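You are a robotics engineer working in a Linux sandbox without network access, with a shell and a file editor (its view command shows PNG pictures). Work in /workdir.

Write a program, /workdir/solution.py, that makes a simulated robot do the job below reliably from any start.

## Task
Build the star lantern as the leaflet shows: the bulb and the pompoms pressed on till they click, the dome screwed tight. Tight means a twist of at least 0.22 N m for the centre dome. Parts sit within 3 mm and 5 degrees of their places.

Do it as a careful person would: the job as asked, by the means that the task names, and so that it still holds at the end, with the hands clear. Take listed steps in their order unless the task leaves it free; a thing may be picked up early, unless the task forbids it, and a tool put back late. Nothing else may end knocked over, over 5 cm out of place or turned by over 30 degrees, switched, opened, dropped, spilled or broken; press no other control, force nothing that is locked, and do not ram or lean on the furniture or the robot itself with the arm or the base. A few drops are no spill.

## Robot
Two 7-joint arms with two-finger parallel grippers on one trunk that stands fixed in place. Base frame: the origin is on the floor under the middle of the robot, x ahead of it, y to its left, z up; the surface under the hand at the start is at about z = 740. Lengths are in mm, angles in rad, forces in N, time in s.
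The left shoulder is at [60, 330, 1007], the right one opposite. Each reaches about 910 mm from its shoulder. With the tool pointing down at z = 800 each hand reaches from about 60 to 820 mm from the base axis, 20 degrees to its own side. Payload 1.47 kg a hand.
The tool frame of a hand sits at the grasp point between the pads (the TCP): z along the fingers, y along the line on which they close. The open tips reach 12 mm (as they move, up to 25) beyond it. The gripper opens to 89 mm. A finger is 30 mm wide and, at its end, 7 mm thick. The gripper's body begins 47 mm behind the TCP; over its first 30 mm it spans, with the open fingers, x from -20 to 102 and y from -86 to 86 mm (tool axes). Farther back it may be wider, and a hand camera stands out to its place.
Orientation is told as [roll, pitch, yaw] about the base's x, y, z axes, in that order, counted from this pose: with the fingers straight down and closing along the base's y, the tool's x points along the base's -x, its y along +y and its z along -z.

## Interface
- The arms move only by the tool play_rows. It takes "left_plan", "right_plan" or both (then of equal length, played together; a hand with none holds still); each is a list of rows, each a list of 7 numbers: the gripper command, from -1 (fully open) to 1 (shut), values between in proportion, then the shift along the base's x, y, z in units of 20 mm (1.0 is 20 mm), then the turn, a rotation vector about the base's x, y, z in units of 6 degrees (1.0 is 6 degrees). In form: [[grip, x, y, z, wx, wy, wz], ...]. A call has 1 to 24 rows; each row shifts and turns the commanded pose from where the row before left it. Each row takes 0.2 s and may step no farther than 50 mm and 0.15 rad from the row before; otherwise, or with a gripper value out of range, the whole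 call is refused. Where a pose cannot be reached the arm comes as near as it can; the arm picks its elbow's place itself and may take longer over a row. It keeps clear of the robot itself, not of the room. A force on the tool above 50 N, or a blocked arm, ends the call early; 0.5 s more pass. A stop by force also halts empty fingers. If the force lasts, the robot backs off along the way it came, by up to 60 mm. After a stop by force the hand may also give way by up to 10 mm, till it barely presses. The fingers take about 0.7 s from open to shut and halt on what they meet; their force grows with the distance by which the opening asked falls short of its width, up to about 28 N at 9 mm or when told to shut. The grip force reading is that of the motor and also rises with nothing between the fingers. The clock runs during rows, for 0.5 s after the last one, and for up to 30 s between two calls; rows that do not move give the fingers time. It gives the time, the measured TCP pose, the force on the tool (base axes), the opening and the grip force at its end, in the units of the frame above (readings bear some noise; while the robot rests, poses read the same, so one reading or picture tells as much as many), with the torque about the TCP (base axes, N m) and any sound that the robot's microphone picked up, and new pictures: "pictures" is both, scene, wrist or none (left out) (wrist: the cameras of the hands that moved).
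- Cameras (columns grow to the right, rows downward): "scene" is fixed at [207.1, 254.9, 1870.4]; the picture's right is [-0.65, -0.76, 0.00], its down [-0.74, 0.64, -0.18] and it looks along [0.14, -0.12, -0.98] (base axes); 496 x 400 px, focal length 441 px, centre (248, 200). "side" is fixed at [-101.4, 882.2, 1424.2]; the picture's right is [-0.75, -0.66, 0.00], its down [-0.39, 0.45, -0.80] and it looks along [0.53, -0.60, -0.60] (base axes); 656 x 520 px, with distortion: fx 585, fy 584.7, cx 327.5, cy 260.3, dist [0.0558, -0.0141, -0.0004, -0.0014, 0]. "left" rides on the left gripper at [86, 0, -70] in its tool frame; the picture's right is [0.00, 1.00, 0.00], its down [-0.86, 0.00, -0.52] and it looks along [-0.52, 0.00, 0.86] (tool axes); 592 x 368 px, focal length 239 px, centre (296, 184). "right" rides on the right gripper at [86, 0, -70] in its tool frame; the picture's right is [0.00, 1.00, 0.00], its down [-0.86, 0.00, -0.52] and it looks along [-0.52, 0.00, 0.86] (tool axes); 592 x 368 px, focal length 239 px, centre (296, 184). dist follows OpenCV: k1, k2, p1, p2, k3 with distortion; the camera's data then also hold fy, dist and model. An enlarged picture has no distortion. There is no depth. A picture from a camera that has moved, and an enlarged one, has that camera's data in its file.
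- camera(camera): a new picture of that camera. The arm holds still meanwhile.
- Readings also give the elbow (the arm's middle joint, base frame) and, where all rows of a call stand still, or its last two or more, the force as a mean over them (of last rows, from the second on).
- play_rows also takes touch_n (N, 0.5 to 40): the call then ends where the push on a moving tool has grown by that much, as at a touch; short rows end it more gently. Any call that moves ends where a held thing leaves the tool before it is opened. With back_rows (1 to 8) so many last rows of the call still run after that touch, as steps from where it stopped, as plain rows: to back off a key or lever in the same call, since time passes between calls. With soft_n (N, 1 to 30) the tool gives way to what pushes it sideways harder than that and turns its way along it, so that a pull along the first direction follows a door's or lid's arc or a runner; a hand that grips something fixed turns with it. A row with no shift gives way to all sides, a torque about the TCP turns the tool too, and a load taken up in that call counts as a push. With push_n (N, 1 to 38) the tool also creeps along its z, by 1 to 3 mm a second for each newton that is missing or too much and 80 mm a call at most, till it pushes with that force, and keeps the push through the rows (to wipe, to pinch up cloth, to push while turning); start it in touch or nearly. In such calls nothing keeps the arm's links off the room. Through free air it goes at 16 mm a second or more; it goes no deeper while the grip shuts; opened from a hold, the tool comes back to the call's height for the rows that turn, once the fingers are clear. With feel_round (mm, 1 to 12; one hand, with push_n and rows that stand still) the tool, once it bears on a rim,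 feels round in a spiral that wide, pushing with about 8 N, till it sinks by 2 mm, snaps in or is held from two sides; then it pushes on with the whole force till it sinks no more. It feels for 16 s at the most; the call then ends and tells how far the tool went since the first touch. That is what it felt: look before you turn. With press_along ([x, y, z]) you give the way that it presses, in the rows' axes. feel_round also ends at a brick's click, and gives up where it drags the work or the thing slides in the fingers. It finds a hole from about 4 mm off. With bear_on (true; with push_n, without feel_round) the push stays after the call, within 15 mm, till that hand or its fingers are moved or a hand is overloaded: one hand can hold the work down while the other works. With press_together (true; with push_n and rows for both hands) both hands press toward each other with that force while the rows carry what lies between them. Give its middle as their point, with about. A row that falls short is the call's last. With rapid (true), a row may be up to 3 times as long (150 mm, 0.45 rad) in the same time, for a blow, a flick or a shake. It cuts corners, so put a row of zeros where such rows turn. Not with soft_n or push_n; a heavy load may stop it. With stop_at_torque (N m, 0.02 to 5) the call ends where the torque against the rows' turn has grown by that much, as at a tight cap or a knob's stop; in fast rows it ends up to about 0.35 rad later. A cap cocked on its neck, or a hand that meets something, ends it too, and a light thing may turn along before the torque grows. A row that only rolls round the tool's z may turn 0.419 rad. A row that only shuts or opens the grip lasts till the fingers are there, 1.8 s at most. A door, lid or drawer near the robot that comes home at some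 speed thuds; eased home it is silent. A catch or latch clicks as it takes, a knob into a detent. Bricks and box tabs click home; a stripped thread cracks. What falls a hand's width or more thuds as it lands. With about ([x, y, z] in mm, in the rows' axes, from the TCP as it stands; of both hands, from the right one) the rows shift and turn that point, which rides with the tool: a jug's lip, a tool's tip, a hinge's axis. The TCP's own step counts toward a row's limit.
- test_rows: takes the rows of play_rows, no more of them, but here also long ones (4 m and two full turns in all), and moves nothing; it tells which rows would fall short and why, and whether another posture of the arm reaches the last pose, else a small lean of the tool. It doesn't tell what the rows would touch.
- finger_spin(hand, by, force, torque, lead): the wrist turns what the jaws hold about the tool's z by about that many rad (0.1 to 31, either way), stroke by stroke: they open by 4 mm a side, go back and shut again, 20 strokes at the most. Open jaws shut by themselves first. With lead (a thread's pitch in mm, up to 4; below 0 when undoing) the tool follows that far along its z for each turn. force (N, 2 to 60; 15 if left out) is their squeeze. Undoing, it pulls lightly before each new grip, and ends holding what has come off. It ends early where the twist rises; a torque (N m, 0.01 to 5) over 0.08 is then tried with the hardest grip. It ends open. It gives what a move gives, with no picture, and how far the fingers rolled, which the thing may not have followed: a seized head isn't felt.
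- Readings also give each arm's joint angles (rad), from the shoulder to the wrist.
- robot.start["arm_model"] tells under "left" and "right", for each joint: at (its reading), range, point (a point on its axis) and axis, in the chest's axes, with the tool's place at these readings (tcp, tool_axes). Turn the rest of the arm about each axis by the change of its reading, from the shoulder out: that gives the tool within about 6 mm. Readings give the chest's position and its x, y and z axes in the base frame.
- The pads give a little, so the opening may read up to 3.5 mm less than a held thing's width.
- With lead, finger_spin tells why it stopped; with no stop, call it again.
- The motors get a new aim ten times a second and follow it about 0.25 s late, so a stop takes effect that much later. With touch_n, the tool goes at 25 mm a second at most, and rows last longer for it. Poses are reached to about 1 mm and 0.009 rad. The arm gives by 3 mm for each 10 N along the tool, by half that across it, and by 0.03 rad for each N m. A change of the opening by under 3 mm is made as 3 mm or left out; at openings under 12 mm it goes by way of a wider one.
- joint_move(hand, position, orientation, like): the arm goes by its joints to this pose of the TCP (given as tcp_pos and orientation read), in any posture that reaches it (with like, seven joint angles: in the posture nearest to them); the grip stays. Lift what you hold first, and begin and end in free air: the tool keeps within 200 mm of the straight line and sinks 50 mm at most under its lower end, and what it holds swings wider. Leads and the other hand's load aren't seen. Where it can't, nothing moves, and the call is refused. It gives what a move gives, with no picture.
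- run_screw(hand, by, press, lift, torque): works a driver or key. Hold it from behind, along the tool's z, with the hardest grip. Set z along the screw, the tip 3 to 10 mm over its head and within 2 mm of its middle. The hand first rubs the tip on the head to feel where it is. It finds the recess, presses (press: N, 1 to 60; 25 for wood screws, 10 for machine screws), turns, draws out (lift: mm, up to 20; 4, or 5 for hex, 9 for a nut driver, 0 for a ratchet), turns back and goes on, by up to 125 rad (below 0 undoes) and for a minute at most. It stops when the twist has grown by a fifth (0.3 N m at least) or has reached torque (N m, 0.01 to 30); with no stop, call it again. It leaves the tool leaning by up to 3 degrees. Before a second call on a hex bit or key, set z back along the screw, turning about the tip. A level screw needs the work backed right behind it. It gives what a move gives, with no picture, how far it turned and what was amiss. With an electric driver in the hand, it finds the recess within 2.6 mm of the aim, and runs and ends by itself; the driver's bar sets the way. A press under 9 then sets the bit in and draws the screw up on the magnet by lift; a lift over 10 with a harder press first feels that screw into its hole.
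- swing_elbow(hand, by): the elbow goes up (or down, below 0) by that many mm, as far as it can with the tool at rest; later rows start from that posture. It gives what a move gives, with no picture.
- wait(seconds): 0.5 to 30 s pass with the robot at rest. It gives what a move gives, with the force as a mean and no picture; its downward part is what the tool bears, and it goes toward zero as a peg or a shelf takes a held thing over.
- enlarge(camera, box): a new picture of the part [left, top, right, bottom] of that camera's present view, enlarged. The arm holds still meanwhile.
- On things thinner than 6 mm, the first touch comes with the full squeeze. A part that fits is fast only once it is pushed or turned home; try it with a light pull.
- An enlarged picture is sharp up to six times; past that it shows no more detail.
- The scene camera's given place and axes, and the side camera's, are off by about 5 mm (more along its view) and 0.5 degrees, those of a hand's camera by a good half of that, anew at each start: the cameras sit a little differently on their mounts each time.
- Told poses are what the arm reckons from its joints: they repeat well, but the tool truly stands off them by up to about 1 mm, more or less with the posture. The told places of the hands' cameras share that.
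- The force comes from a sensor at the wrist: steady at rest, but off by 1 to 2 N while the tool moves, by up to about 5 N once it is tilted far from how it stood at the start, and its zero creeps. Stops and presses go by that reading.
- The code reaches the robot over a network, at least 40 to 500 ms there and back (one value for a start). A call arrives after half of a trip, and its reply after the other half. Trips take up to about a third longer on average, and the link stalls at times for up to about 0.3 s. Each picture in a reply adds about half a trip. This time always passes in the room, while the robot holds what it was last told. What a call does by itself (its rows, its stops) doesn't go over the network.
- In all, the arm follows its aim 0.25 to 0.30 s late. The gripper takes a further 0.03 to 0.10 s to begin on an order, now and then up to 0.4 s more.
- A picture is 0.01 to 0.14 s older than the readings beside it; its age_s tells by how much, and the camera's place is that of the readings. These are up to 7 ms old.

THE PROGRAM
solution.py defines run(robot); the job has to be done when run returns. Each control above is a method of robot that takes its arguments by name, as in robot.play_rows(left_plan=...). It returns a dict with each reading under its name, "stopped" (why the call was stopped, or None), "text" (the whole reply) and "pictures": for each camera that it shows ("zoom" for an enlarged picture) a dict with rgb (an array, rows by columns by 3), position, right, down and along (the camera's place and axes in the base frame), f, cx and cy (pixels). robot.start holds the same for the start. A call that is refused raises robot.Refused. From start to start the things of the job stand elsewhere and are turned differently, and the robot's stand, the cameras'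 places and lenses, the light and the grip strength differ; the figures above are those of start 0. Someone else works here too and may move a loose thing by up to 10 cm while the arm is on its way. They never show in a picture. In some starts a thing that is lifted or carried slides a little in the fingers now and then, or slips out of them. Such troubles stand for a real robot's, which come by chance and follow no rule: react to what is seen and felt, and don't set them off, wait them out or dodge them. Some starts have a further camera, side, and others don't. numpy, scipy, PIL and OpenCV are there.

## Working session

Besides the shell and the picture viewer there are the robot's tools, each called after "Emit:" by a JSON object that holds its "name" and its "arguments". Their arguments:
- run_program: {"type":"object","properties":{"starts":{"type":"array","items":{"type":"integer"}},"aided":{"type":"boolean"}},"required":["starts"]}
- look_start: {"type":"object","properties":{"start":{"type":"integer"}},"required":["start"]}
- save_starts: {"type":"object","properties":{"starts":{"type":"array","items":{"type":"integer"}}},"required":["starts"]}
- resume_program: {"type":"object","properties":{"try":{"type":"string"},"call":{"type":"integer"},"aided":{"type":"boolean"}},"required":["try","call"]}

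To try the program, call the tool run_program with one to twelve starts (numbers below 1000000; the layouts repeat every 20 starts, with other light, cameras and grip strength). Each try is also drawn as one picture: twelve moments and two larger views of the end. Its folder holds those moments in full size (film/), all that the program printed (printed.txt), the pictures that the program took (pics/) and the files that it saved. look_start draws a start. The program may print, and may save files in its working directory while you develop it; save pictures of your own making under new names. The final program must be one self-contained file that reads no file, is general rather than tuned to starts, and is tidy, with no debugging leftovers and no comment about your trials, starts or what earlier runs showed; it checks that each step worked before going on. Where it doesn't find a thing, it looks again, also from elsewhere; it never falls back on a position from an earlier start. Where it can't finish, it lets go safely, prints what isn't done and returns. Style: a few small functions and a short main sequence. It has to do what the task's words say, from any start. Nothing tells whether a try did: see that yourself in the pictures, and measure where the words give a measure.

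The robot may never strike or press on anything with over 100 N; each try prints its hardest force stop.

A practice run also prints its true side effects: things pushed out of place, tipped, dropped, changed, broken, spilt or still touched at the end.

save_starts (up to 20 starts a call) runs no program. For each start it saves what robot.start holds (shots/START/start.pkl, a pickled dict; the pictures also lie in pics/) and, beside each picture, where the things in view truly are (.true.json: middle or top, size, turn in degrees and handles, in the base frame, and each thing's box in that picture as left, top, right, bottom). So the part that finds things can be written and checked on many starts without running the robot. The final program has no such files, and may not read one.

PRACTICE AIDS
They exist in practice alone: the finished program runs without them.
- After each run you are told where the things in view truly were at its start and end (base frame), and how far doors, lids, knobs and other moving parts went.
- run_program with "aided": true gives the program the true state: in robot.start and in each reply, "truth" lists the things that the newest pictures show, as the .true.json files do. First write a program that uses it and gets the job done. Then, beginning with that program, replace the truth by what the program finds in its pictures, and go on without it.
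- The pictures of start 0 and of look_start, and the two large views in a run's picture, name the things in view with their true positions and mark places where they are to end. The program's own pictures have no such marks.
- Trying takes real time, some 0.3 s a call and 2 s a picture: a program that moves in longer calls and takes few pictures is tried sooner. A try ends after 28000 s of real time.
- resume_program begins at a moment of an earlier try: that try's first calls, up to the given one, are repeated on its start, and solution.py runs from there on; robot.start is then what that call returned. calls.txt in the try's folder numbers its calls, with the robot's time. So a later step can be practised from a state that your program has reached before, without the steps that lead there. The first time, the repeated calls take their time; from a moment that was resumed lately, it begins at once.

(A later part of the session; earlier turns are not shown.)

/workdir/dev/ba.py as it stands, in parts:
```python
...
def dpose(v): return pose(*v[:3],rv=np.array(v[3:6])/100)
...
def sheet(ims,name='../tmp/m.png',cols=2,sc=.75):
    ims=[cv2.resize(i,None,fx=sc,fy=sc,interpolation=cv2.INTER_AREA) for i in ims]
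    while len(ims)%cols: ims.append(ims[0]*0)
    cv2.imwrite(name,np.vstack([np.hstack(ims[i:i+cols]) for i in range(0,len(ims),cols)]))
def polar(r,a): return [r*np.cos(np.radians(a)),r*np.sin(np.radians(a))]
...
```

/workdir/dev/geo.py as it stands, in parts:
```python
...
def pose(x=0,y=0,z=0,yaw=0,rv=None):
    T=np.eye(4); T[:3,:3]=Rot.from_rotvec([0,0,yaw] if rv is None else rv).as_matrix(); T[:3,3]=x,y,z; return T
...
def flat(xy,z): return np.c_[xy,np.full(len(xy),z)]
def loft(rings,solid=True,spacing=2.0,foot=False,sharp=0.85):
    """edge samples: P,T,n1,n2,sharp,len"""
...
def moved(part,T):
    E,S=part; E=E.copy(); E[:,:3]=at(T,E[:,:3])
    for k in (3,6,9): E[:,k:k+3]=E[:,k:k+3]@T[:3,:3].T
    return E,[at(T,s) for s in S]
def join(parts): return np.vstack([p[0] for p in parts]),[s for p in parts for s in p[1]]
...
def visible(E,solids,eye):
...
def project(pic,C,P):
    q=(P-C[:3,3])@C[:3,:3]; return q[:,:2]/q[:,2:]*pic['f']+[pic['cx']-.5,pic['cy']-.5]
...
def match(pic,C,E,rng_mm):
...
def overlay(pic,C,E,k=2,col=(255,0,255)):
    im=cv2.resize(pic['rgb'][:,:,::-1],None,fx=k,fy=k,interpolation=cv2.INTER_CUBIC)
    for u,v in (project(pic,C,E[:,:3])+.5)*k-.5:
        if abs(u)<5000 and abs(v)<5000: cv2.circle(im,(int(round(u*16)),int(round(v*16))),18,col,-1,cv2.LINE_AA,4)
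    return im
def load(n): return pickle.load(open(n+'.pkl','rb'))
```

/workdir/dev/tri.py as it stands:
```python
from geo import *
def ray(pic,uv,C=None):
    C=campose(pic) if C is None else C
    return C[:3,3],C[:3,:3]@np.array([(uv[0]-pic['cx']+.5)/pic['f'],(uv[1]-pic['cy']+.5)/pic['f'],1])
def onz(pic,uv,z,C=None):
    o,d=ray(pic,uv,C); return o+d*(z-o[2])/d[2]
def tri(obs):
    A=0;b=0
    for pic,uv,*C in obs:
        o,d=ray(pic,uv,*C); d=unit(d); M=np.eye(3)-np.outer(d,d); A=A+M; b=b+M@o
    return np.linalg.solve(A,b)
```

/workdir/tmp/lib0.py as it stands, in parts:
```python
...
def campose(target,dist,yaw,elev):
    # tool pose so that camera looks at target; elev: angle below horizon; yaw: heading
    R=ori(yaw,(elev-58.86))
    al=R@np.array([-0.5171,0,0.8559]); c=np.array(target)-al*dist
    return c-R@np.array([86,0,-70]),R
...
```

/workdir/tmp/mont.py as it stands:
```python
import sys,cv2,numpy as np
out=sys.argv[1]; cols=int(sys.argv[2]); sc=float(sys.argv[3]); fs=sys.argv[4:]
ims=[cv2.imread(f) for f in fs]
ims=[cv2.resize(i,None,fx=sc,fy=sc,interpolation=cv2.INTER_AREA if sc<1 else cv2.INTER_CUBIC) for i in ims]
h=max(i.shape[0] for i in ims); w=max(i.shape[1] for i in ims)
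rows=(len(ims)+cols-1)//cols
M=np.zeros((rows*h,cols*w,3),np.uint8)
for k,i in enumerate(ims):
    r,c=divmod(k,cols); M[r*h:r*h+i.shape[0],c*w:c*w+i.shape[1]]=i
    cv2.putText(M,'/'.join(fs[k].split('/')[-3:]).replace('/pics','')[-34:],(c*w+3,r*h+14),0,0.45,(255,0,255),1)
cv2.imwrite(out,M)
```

View /workdir/tmp/m.png

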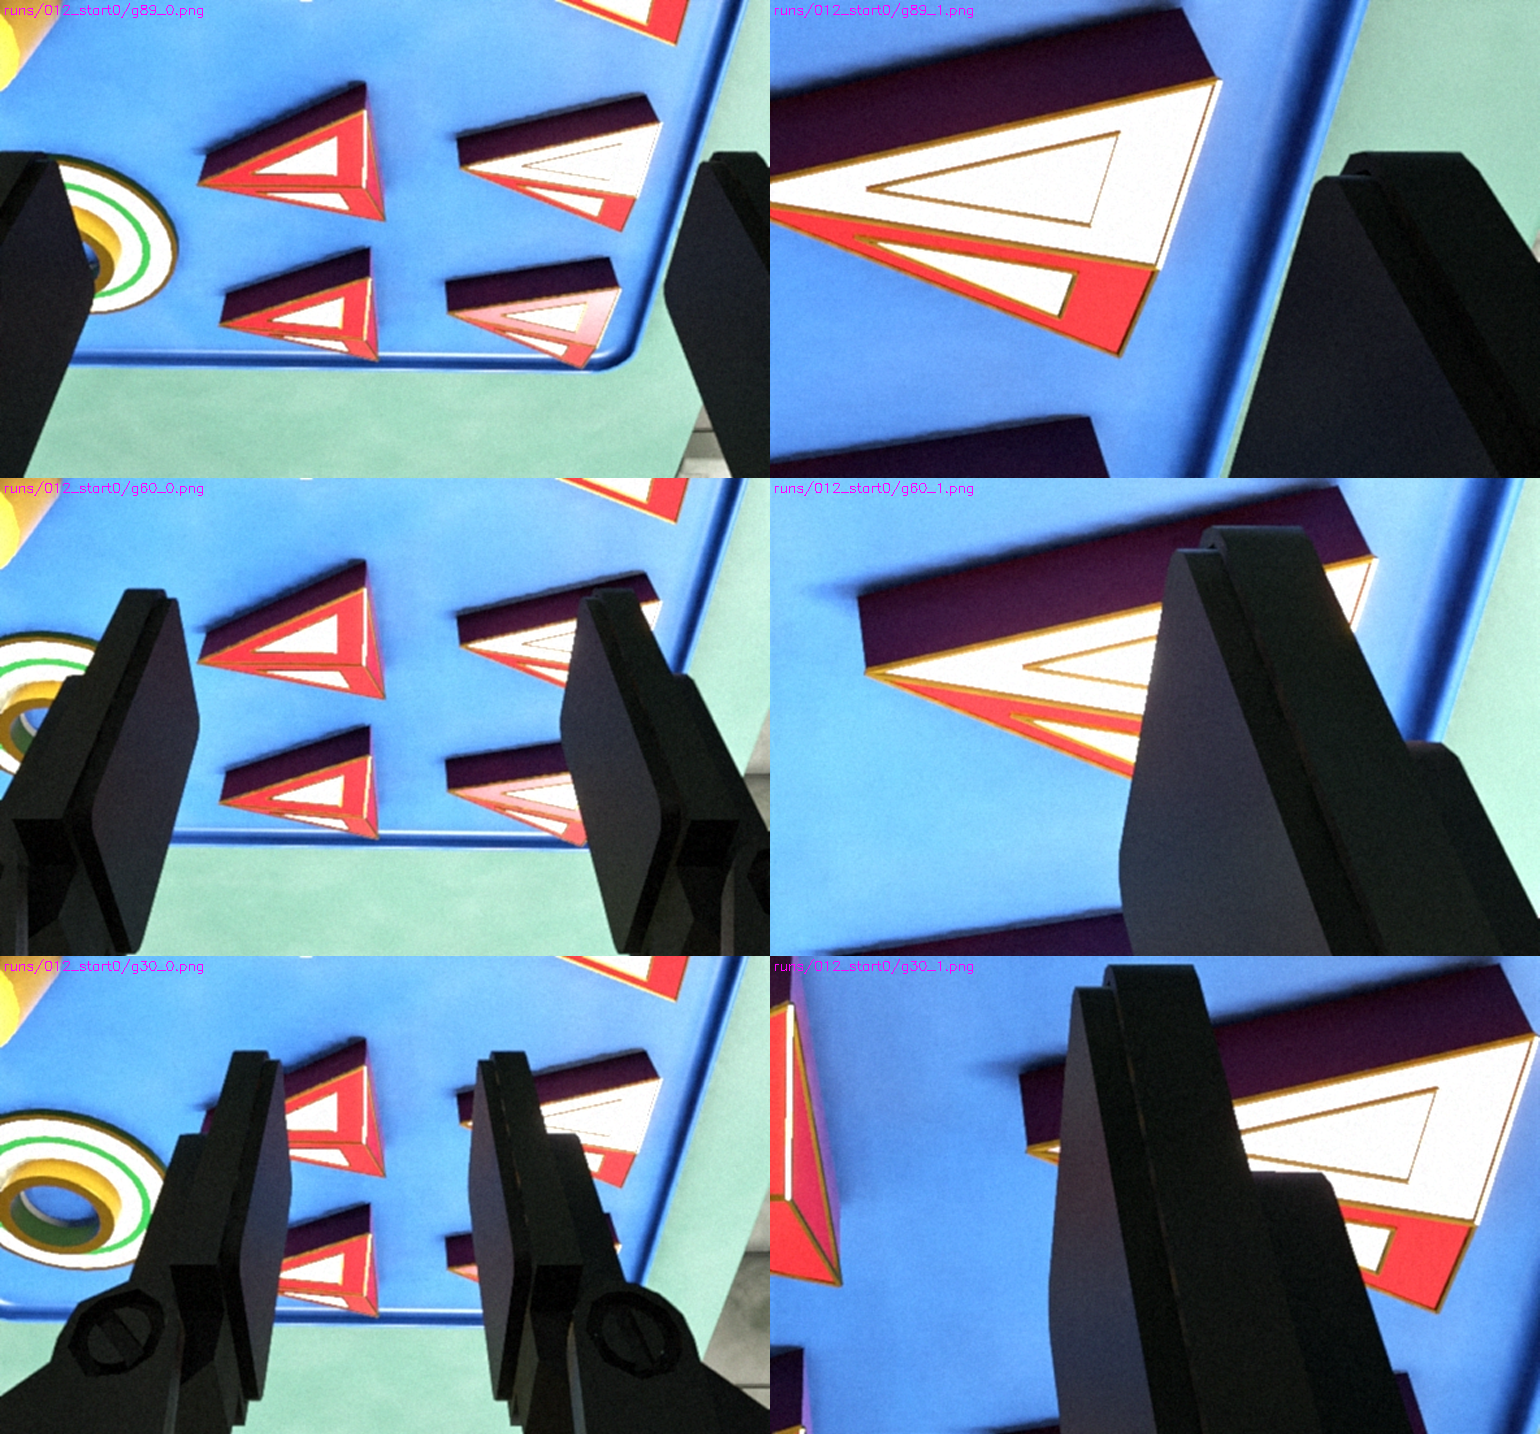

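View /workdir/start0/pics/000_side.png

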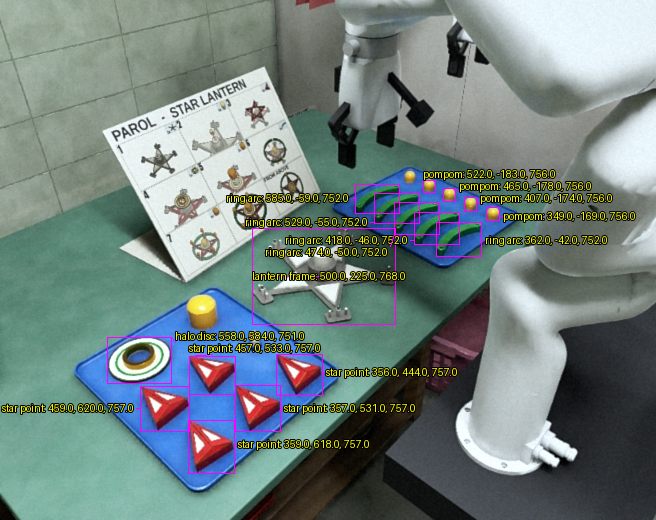

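```bash
cd /workdir && cat > tmp/chk.py <<'E'
import pickle,json,glob,numpy as np
from scipy.spatial.transform import Rotation as Rot
np.set_printoptions(precision=1,suppress=True,linewidth=200)
R0=np.diag([-1.,1,-1])
for s in range(20):
    st=pickle.load(open(f'shots/{s}/start.pkl','rb'))
    out=[]
    for h in('left','right'):
        p=st['pictures'][h]; R=Rot.from_euler('xyz',st[h+'_orientation']).as_matrix()@R0
        out+=[p['rgb'].shape[:2],round(p['f']),p['cx'],p['cy'],'dist' in p,(np.array(p['position'])-st[h+'_tcp_pos'])@R,np.array(p['along'])@R*10]
    th={}
    for f in glob.glob(f'shots/{s}/pics/*.true.json'):
        j=json.load(open(f)); 
        for t in (j if isinstance(j,list) else j.get('things',[])): th[json.dumps({k:v for k,v in t.items() if k!='box'})]=t
    fr=[t for t in th.values() if 'frame' in str(t)][0]
    print(s,*out[:7],out[8],out[12],st['chest position'],{k:v for k,v in fr.items() if k in('middle','size')})
print([ (j['range']) for j in st['arm_model']['left']['joints']] if 'joints' in st['arm_model']['left'] else st['arm_model']['left'])
E
python3 tmp/chk.py
```

```text
0 (368, 592) 239 296.0 184.0 False [ 86.1   0.  -69.8] [-5.2 -0.   8.6] 239 [ 86.6   0.2 -70.2] [0.0, -0.0, 1006.9] {'size': [272.0, 259.0, 56.0]}
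1 (368, 592) 239 296.0 184.0 False [ 86.1   0.  -69.9] [-5.2 -0.   8.5] 239 [ 86.4   0.2 -70.2] [-0.1, 0.0, 1007.0] {'size': [272.0, 259.0, 56.0]}
2 (368, 592) 239 296.0 184.0 False [ 86.4   0.2 -69.8] [-5.2  0.   8.6] 239 [ 86.5   0.5 -70.3] [-0.1, -0.0, 1006.9] {'size': [272.0, 259.0, 56.0]}
3 (368, 592) 239 296.0 184.0 False [ 86.2  -0.4 -69.4] [-5.2  0.   8.6] 239 [ 86.1   0.5 -70.2] [-0.2, 0.1, 1007.0] {'size': [272.0, 259.0, 56.0]}
4 (368, 592) 239 296.0 184.0 False [ 86.4  -0.  -69.7] [-5.2 -0.   8.6] 239 [ 86.9  -0.7 -70.1] [-0.0, -0.3, 1006.8] {'size': [272.0, 259.0, 56.0]}
5 (368, 592) 239 296.0 184.0 False [ 86.5  -0.  -69.9] [-5.2  0.   8.6] 239 [ 86.2  -0.3 -70.3] [-0.1, 0.2, 1006.8] {'size': [272.0, 259.0, 56.0]}
6 (368, 592) 239 296.0 184.0 False [ 85.9   0.3 -69.7] [-5.2 -0.   8.6] 239 [ 85.8   0.4 -70. ] [-0.1, -0.1, 1007.0] {'size': [272.0, 259.0, 56.0]}
7 (368, 592) 239 296.0 184.0 False [ 86.1  -0.3 -69.6] [-5.2  0.   8.6] 239 [ 86.    0.2 -70.1] [-0.0, 0.1, 1007.0] {'size': [272.0, 259.0, 56.0]}
8 (368, 592) 239 296.0 184.0 False [ 86.1  -0.2 -69.7] [-5.2  0.   8.6] 239 [ 85.9  -0.5 -70. ] [-0.0, -0.1, 1007.0] {'size': [272.0, 259.0, 56.0]}
9 (368, 592) 239 296.0 184.0 False [ 86.   -0.1 -69.8] [-5.2  0.   8.6] 239 [ 86.3   0.2 -70.1] [0.0, 0.0, 1007.0] {'size': [272.0, 259.0, 56.0]}
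10 (368, 592) 239 296.0 184.0 False [ 86.1   0.1 -69.7] [-5.2  0.   8.6] 239 [ 85.7  -0.1 -70.4] [-0.1, -0.0, 1007.0] {'size': [272.0, 259.0, 56.0]}
11 (368, 592) 239 296.0 184.0 False [ 86.3  -0.1 -69.5] [-5.2 -0.   8.5] 239 [ 86.3  -0.4 -70.2] [-0.0, -0.1, 1006.9] {'size': [272.0, 259.0, 56.0]}
12 (368, 592) 239 296.0 184.0 False [ 86.2   0.  -70.1] [-5.2  0.   8.6] 239 [ 86.1   0.5 -70.2] [-0.0, -0.2, 1007.0] {'size': [272.0, 259.0, 56.0]}
13 (368, 592) 239 296.0 184.0 False [ 86.2  -0.1 -69.9] [-5.2 -0.   8.6] 239 [ 86.7   0.2 -70. ] [0.1, -0.2, 1006.8] {'size': [272.0, 259.0, 56.0]}
14 (368, 592) 239 296.0 184.0 False [ 86.4  -0.2 -70. ] [-5.2 -0.   8.6] 239 [ 86.2  -0.5 -70.1] [-0.0, 0.0, 1006.9] {'size': [272.0, 259.0, 56.0]}
15 (368, 592) 239 296.0 184.0 False [ 86.1   0.  -69.7] [-5.2 -0.   8.6] 239 [ 86.7   0.3 -70.4] [0.1, -0.0, 1007.0] {'size': [272.0, 259.0, 56.0]}
16 (368, 592) 239 296.0 184.0 False [ 86.   -0.2 -69.9] [-5.2 -0.   8.6] 239 [ 86.    0.3 -70.3] [-0.1, -0.0, 1007.1] {'size': [272.0, 259.0, 56.0]}
17 (368, 592) 239 296.0 184.0 False [ 85.9  -0.  -69.5] [-5.2 -0.   8.6] 239 [ 86.1   0.5 -70.1] [0.0, 0.1, 1006.8] {'size': [272.0, 259.0, 56.0]}
18 (368, 592) 239 296.0 184.0 False [ 86.1  -0.1 -69.6] [-5.2 -0.   8.6] 239 [ 86.3  -0.5 -70.6] [-0.2, -0.0, 1007.1] {'size': [272.0, 259.0, 56.0]}
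19 (368, 592) 239 296.0 184.0 False [ 86.4   0.  -69.7] [-5.2  0.   8.6] 239 [ 85.9  -0.1 -70.5] [-0.2, -0.1, 1007.0] {'size': [272.0, 259.0, 56.0]}
{'at': [0.47805, -0.10158, 0.03857, 1.95198, 0.00349, 1.29085, -2.6262], 'range': [[-3.05433, 3.05433], [-2.02458, 2.05949], [-3.05433, 3.05433], [-0.05236, 3.15905], [-3.05433, 3.05433], [-1.65806, 3.10669], [-3.05433, 3.05433]], 'point': [[60.0, 330.0, 0.0], [60.0, 330.0, 0.0], [33.6, 343.7, 291.5], [79.0, 317.9, 296.8], [384.0, 144.8, 276.7], [384.0, 144.8, 276.7], [450.1, 107.4, 179.7]], 'axis': [[0.0, 0.0, -1.0], [0.46, 0.8879, 0.0], [0.09, -0.0466, -0.9949], [0.4937, 0.8696, 0.0039], [-0.8363, 0.4736, 0.2762], [0.4929, 0.8701, 0.0005], [-0.0004, -0.0004, 1.0]], 'slides': [False, False, False, False, False, False, False], 'tcp': [450.2, 107.5, 29.9], 'tool_axes': [[-1.0, 0.0, -0.0004], [0.0, 1.0, 0.0004], [0.0004, 0.0004, -1.0]]}
```

```bash
cd /workdir/dev && cat > fing.py <<'E'
from ba import *
FX=[1.11,.95,5.0,.6,-.17,-.02]
def tip(w): return 12+np.sqrt(55**2-(w/2-8.9)**2)-42.04
def rrect(a,z0,z1,c):
    return np.array([np.add(polar(c,t+90*q),[(a-c)*(1 if q in(0,3) else -1),(z1-c) if q<2 else (z0+c)]) for q in range(4) for t in (0,22.5,45,67.5,90)])
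def finger(p,w):
    t=tip(w)+p['t']; h=w/2+p['y']
    pad=rrect(p['a1'],t-p['l1'],t-p['d1'],p['c1']); pl=rrect(p['a2'],t-p['l2'],t,p['c2']); st=rrect(p['a3'],t-p['l2'],t-p['s'],p['c3'])
    f=join([loft([flat(pad,h),flat(pad,h+p['t1'])],foot=True,spacing=1),loft([flat(pl,h+p['t1']),flat(pl,h+p['t2'])],foot=True,spacing=1),loft([flat(st,h+p['t2']),flat(st,h+p['t3'])],foot=True,spacing=1)])
    a=pose(rv=[np.pi/2,0,0]); return join([moved(f,a),moved(f,pose(yaw=np.pi)@a)])
p0=dict(t=0,y=0,a1=14,l1=33,d1=1,c1=4,a2=15,l2=35,c2=5,a3=10,s=8,c3=3,t1=2,t2=7,t3=12)
if __name__=='__main__':
  ims=[]
  for n in ('g60_0','g60_1','g30_0','g30_1'):
    pic=load('../runs/012_start0/'+n); T=np.eye(4); T[:3,:3]=pic['rot']; T[:3,3]=pic['tcp']
    C=np.linalg.inv(T)@campose(pic)@dpose(FX); print(C[:3,3],(np.linalg.inv(T)@campose(pic))[:3].round(3))
    E,S=finger(p0,pic['w']); pic['rgb']=(255*(pic['rgb']/255.)**.4).astype(np.uint8)
    ims.append(overlay(pic,C,E[visible(E,S,C[:3,3])]))
  sheet(ims,sc=.7)
E
python3 fing.py
```

```text
[ 82.73   1.01 -65.95] [[  0.    -0.86  -0.52  86.12]
 [  1.     0.    -0.    -0.1 ]
 [  0.    -0.52   0.86 -69.75]]
[ 82.63   1.01 -65.95] [[  0.    -0.86  -0.52  86.02]
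 [  1.     0.    -0.    -0.1 ]
 [  0.    -0.52   0.86 -69.75]]
[ 82.63   1.01 -65.95] [[  0.    -0.86  -0.52  86.02]
 [  1.     0.    -0.    -0.1 ]
 [  0.    -0.52   0.86 -69.75]]
[ 82.73   1.01 -65.95] [[  0.    -0.86  -0.52  86.12]
 [  1.     0.    -0.    -0.1 ]
 [  0.    -0.52   0.86 -69.75]]
```

View /workdir/tmp/m.png

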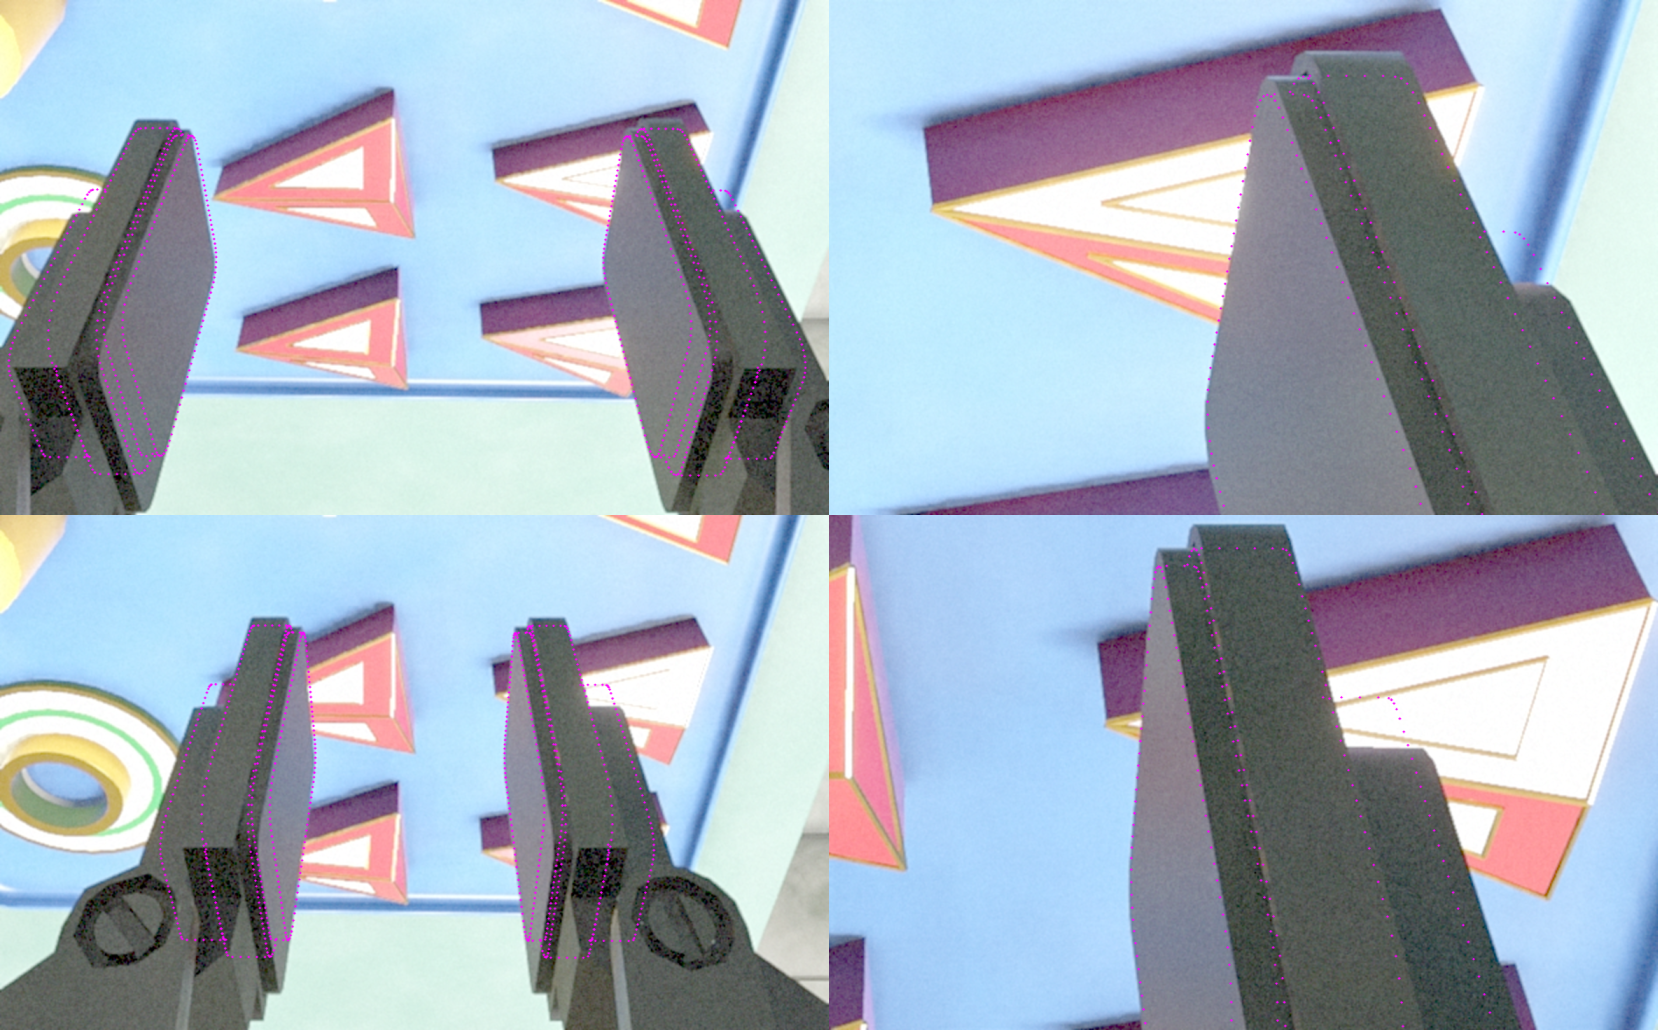

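```bash
cd /workdir/dev && cat > fing2.py <<'E'
from fing import *
from scipy.optimize import least_squares
pics=[]
for n in ('g89_0','g89_1','g60_0','g60_1','g30_0','g30_1'):
    pic=load('../runs/012_start0/'+n); T=np.eye(4); T[:3,:3]=pic['rot']; T[:3,3]=pic['tcp']
    pic['C']=np.linalg.inv(T)@campose(pic)@dpose(FX); pics.append(pic)
p=dict(p0); p.update(a1=15,a2=16,l1=38,l2=42,s=11,c1=4,c2=5,t3=12)
names=[k for k in p if k not in('l1','l2')]
for r in (1,.7,.5,.4,.3,.3):
    M=[]
    for pic in pics:
        E,S=finger(p,pic['w']); v=visible(E,S,pic['C'][:3,3]); e=pic['C'][:3,3]-E[v,:3]
        sil=((e*E[v,6:9]).sum(1)*(e*E[v,9:12]).sum(1)<0)&(E[v,2]>tip(pic['w'])-22); v=v[sil]
        m=match(pic,pic['C'],E[v],r); M.append((v,m,len(E)))
    def res(q):
        out=[]
        for pic,(v,m,n) in zip(pics,M):
            E,_=finger(q,pic['w'])
            if len(E)!=n: return None
            out.append(((project(pic,pic['C'],E[v,:3])-m[0])*m[1]).sum(1)/m[3])
        return np.concatenate(out)
    r0=res(p); J=np.zeros((len(r0),len(names)))
    for i,k in enumerate(names):
        for h in (1e-4,-1e-4):
            q=dict(p); q[k]+=h; x=res(q)
            if x is not None: J[:,i]=(x-r0)/h; break
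    w0=np.concatenate([m[2] for v,m,n in M]); dx=np.zeros(len(names))
    for _ in range(6):
        e=r0+J@dx; w=w0/(1+(e/(r*.4))**2)/.2**2; dx=-np.linalg.solve((J*w[:,None]).T@J+np.eye(len(names))*2,J.T@(w*r0))
    for k,d in zip(names,dx): p[k]+=d
    print(np.median(abs(e[w0>.2])),{k:round(float(v),2) for k,v in p.items()})
ims=[]
for pic,(v,m,n) in list(zip(pics,M))[2:]:
    E,S=finger(p,pic['w']); pic['rgb']=(255*(pic['rgb']/255.)**.5).astype(np.uint8); ims.append(overlay(pic,pic['C'],E[visible(E,S,pic['C'][:3,3])]))
sheet(ims,sc=.7)
E
python3 fing2.py
```

```text
0.12699506717769357 {'t': 0.03, 'y': 0.11, 'a1': 14.55, 'l1': 38.0, 'd1': 1.34, 'c1': 2.74, 'a2': 16.31, 'l2': 42.0, 'c2': 4.76, 'a3': 11.27, 's': 11.85, 'c3': 3.81, 't1': 2.1, 't2': 6.68, 't3': 11.74}
0.10735255265883878 {'t': 0.25, 'y': 0.04, 'a1': 14.27, 'l1': 38.0, 'd1': 1.76, 'c1': 1.95, 'a2': 16.29, 'l2': 42.0, 'c2': 4.9, 'a3': 11.35, 's': 11.97, 'c3': 4.06, 't1': 2.31, 't2': 6.76, 't3': 11.85}
0.09261153957414411 {'t': 0.35, 'y': -0.01, 'a1': 14.07, 'l1': 38.0, 'd1': 1.94, 'c1': 1.47, 'a2': 16.31, 'l2': 42.0, 'c2': 5.06, 'a3': 11.36, 's': 12.02, 'c3': 4.18, 't1': 2.45, 't2': 6.8, 't3': 11.91}
0.08027577511360323 {'t': 0.41, 'y': -0.05, 'a1': 13.95, 'l1': 38.0, 'd1': 2.05, 'c1': 1.15, 'a2': 16.31, 'l2': 42.0, 'c2': 5.2, 'a3': 11.4, 's': 12.08, 'c3': 4.25, 't1': 2.54, 't2': 6.84, 't3': 11.92}
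0.07387792460013537 {'t': 0.49, 'y': -0.07, 'a1': 13.91, 'l1': 38.0, 'd1': 2.15, 'c1': 1.02, 'a2': 16.31, 'l2': 42.0, 'c2': 5.34, 'a3': 11.4, 's': 12.12, 'c3': 4.29, 't1': 2.57, 't2': 6.87, 't3': 11.95}
0.07187757445611104 {'t': 0.52, 'y': -0.08, 'a1': 13.87, 'l1': 38.0, 'd1': 2.2, 'c1': 0.91, 'a2': 16.32, 'l2': 42.0, 'c2': 5.44, 'a3': 11.4, 's': 12.14, 'c3': 4.33, 't1': 2.6, 't2': 6.87, 't3': 11.96}
```

View /workdir/tmp/m.png

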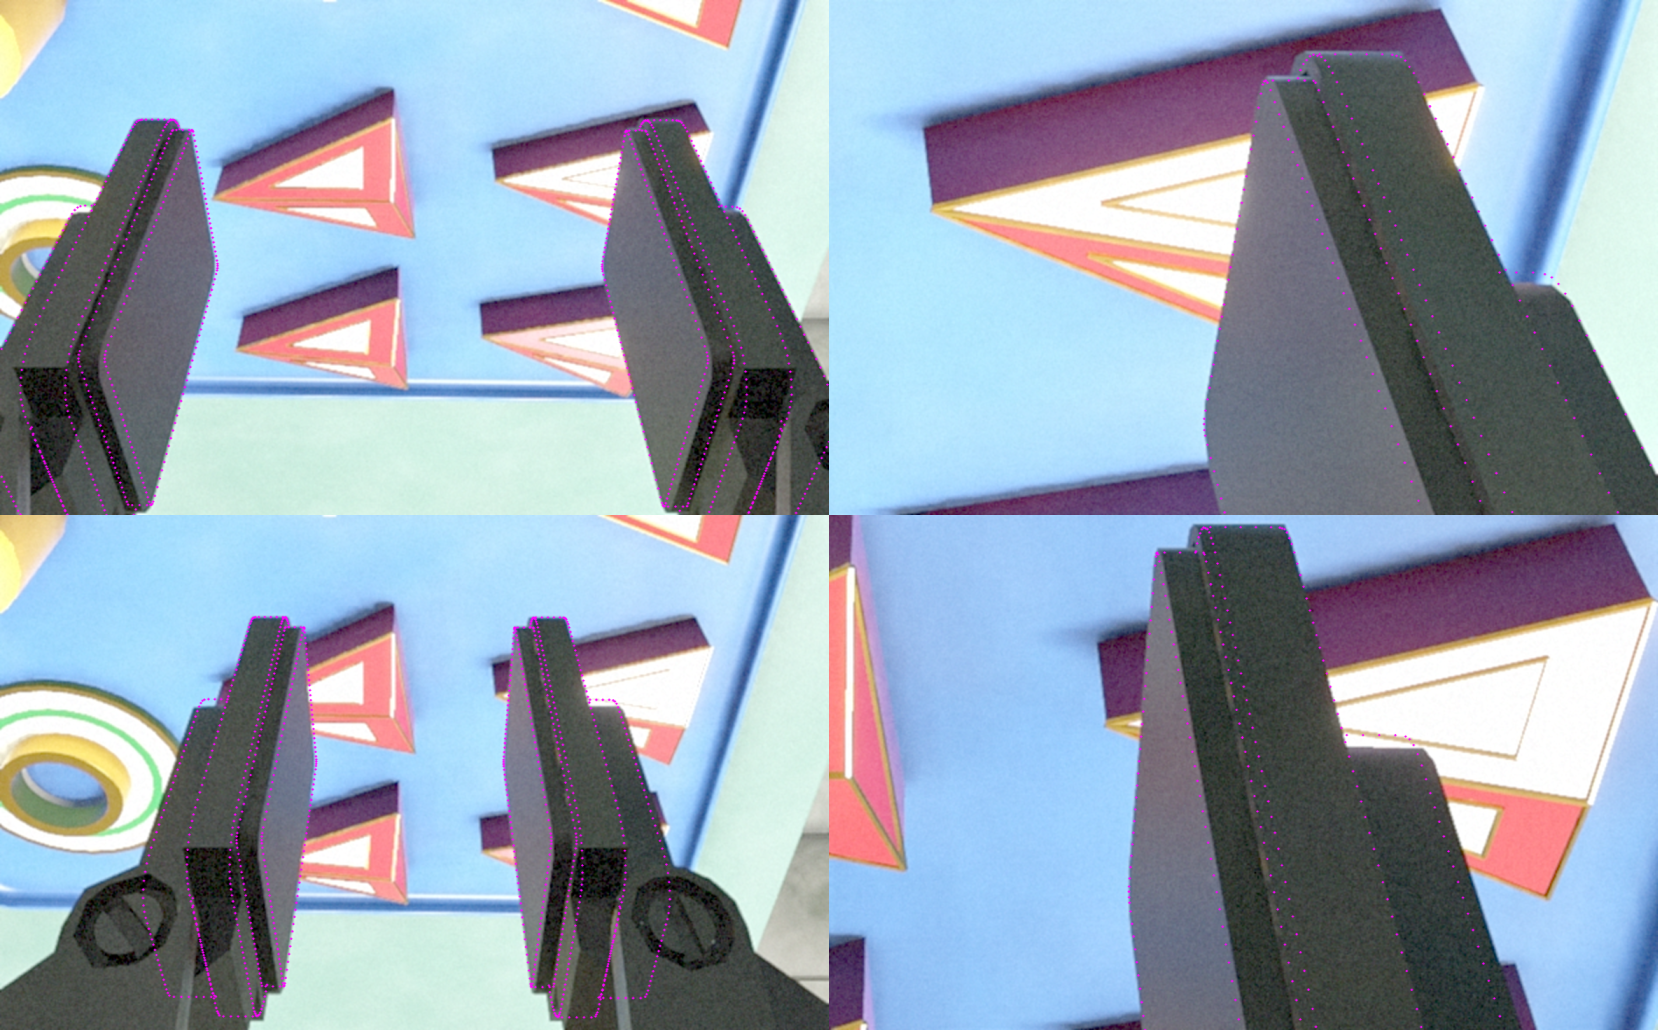

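```bash
cd /workdir && ls runs/005_start0/*.png runs/006_start0/*.png runs/009_start0/*.png | xargs -n1 basename | tr '\n' ' '; python3 tmp/mont.py tmp/m.png 3 0.9 $(for s in 1 2 3 4 5 6; do ls shots/$s/pics/*_right.png; done) $(for s in 1 2 3; do ls shots/$s/pics/*_left.png; done)
```

```text
a0.png a1.png a10.png a11.png a2.png a3.png a4.png a5.png a6.png a7.png a8.png a9.png film.png b0.png b1.png b17.png b2.png b3.png b4.png b5.png b6.png b69.png b7.png b8.png film.png d0.png d1.png d2.png d3.png d4.png d5.png d6.png film.png 
```

View /workdir/tmp/m.png

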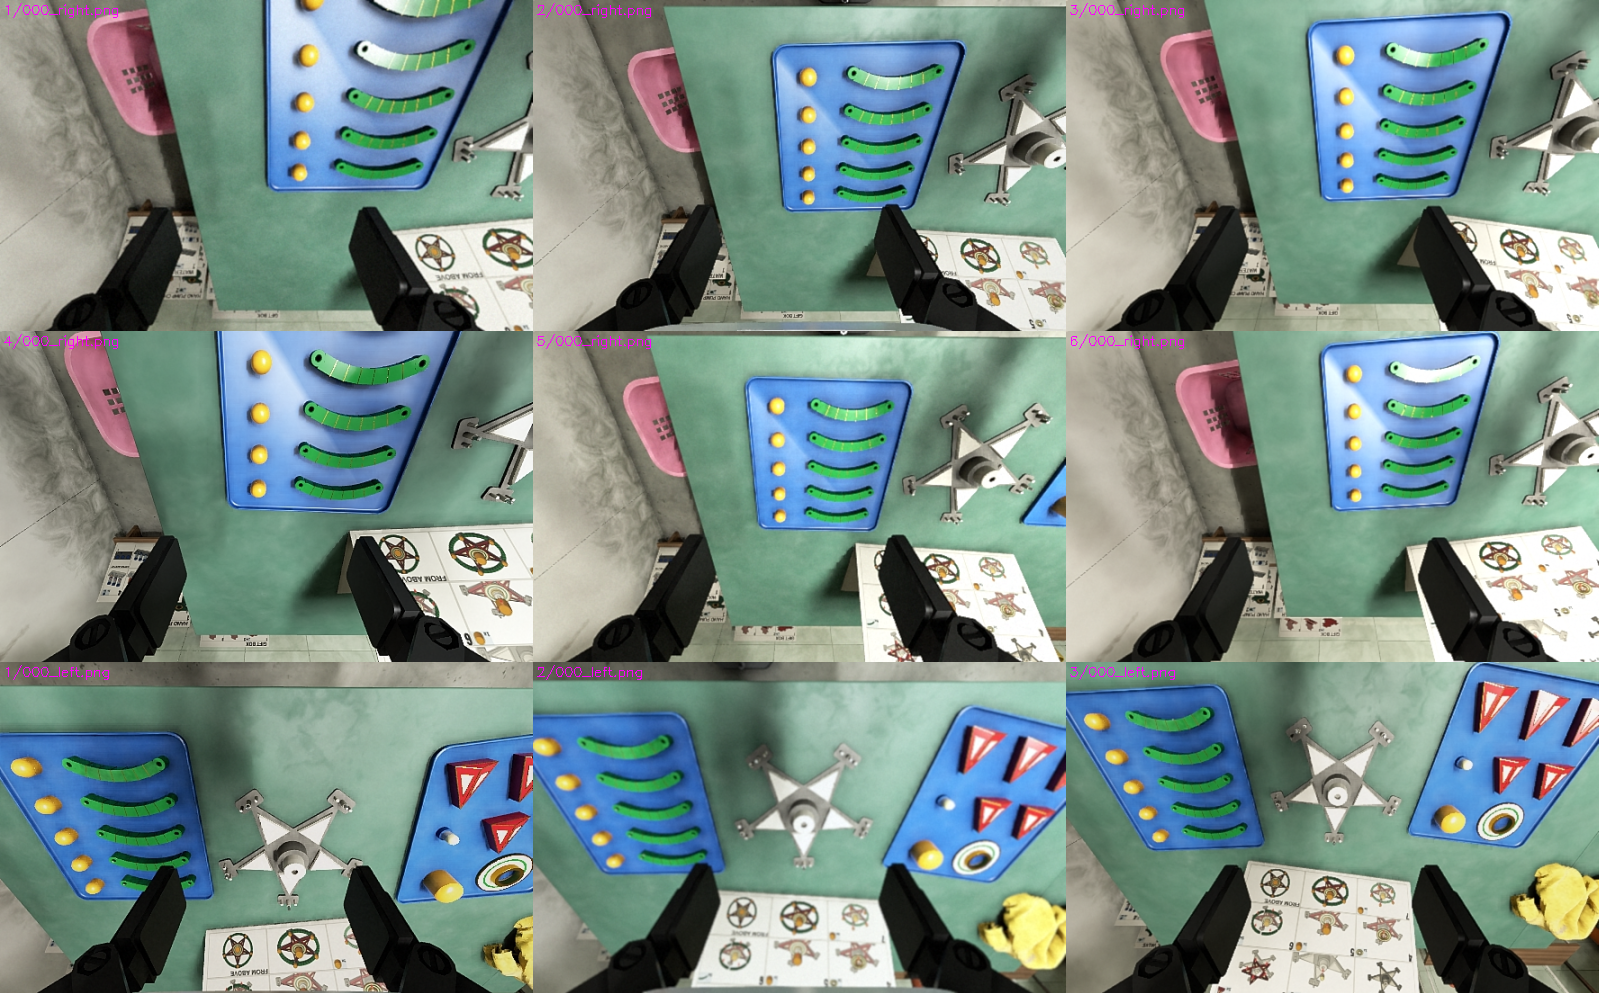

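```bash
cd /workdir && python3 tmp/mont.py tmp/m.png 3 0.9 runs/005_start0/a{1,2,6,7}.png runs/006_start0/b{1,2,5,6}.png runs/009_start0/d{1,2,4,5}.png
```

```text
(no output)
```

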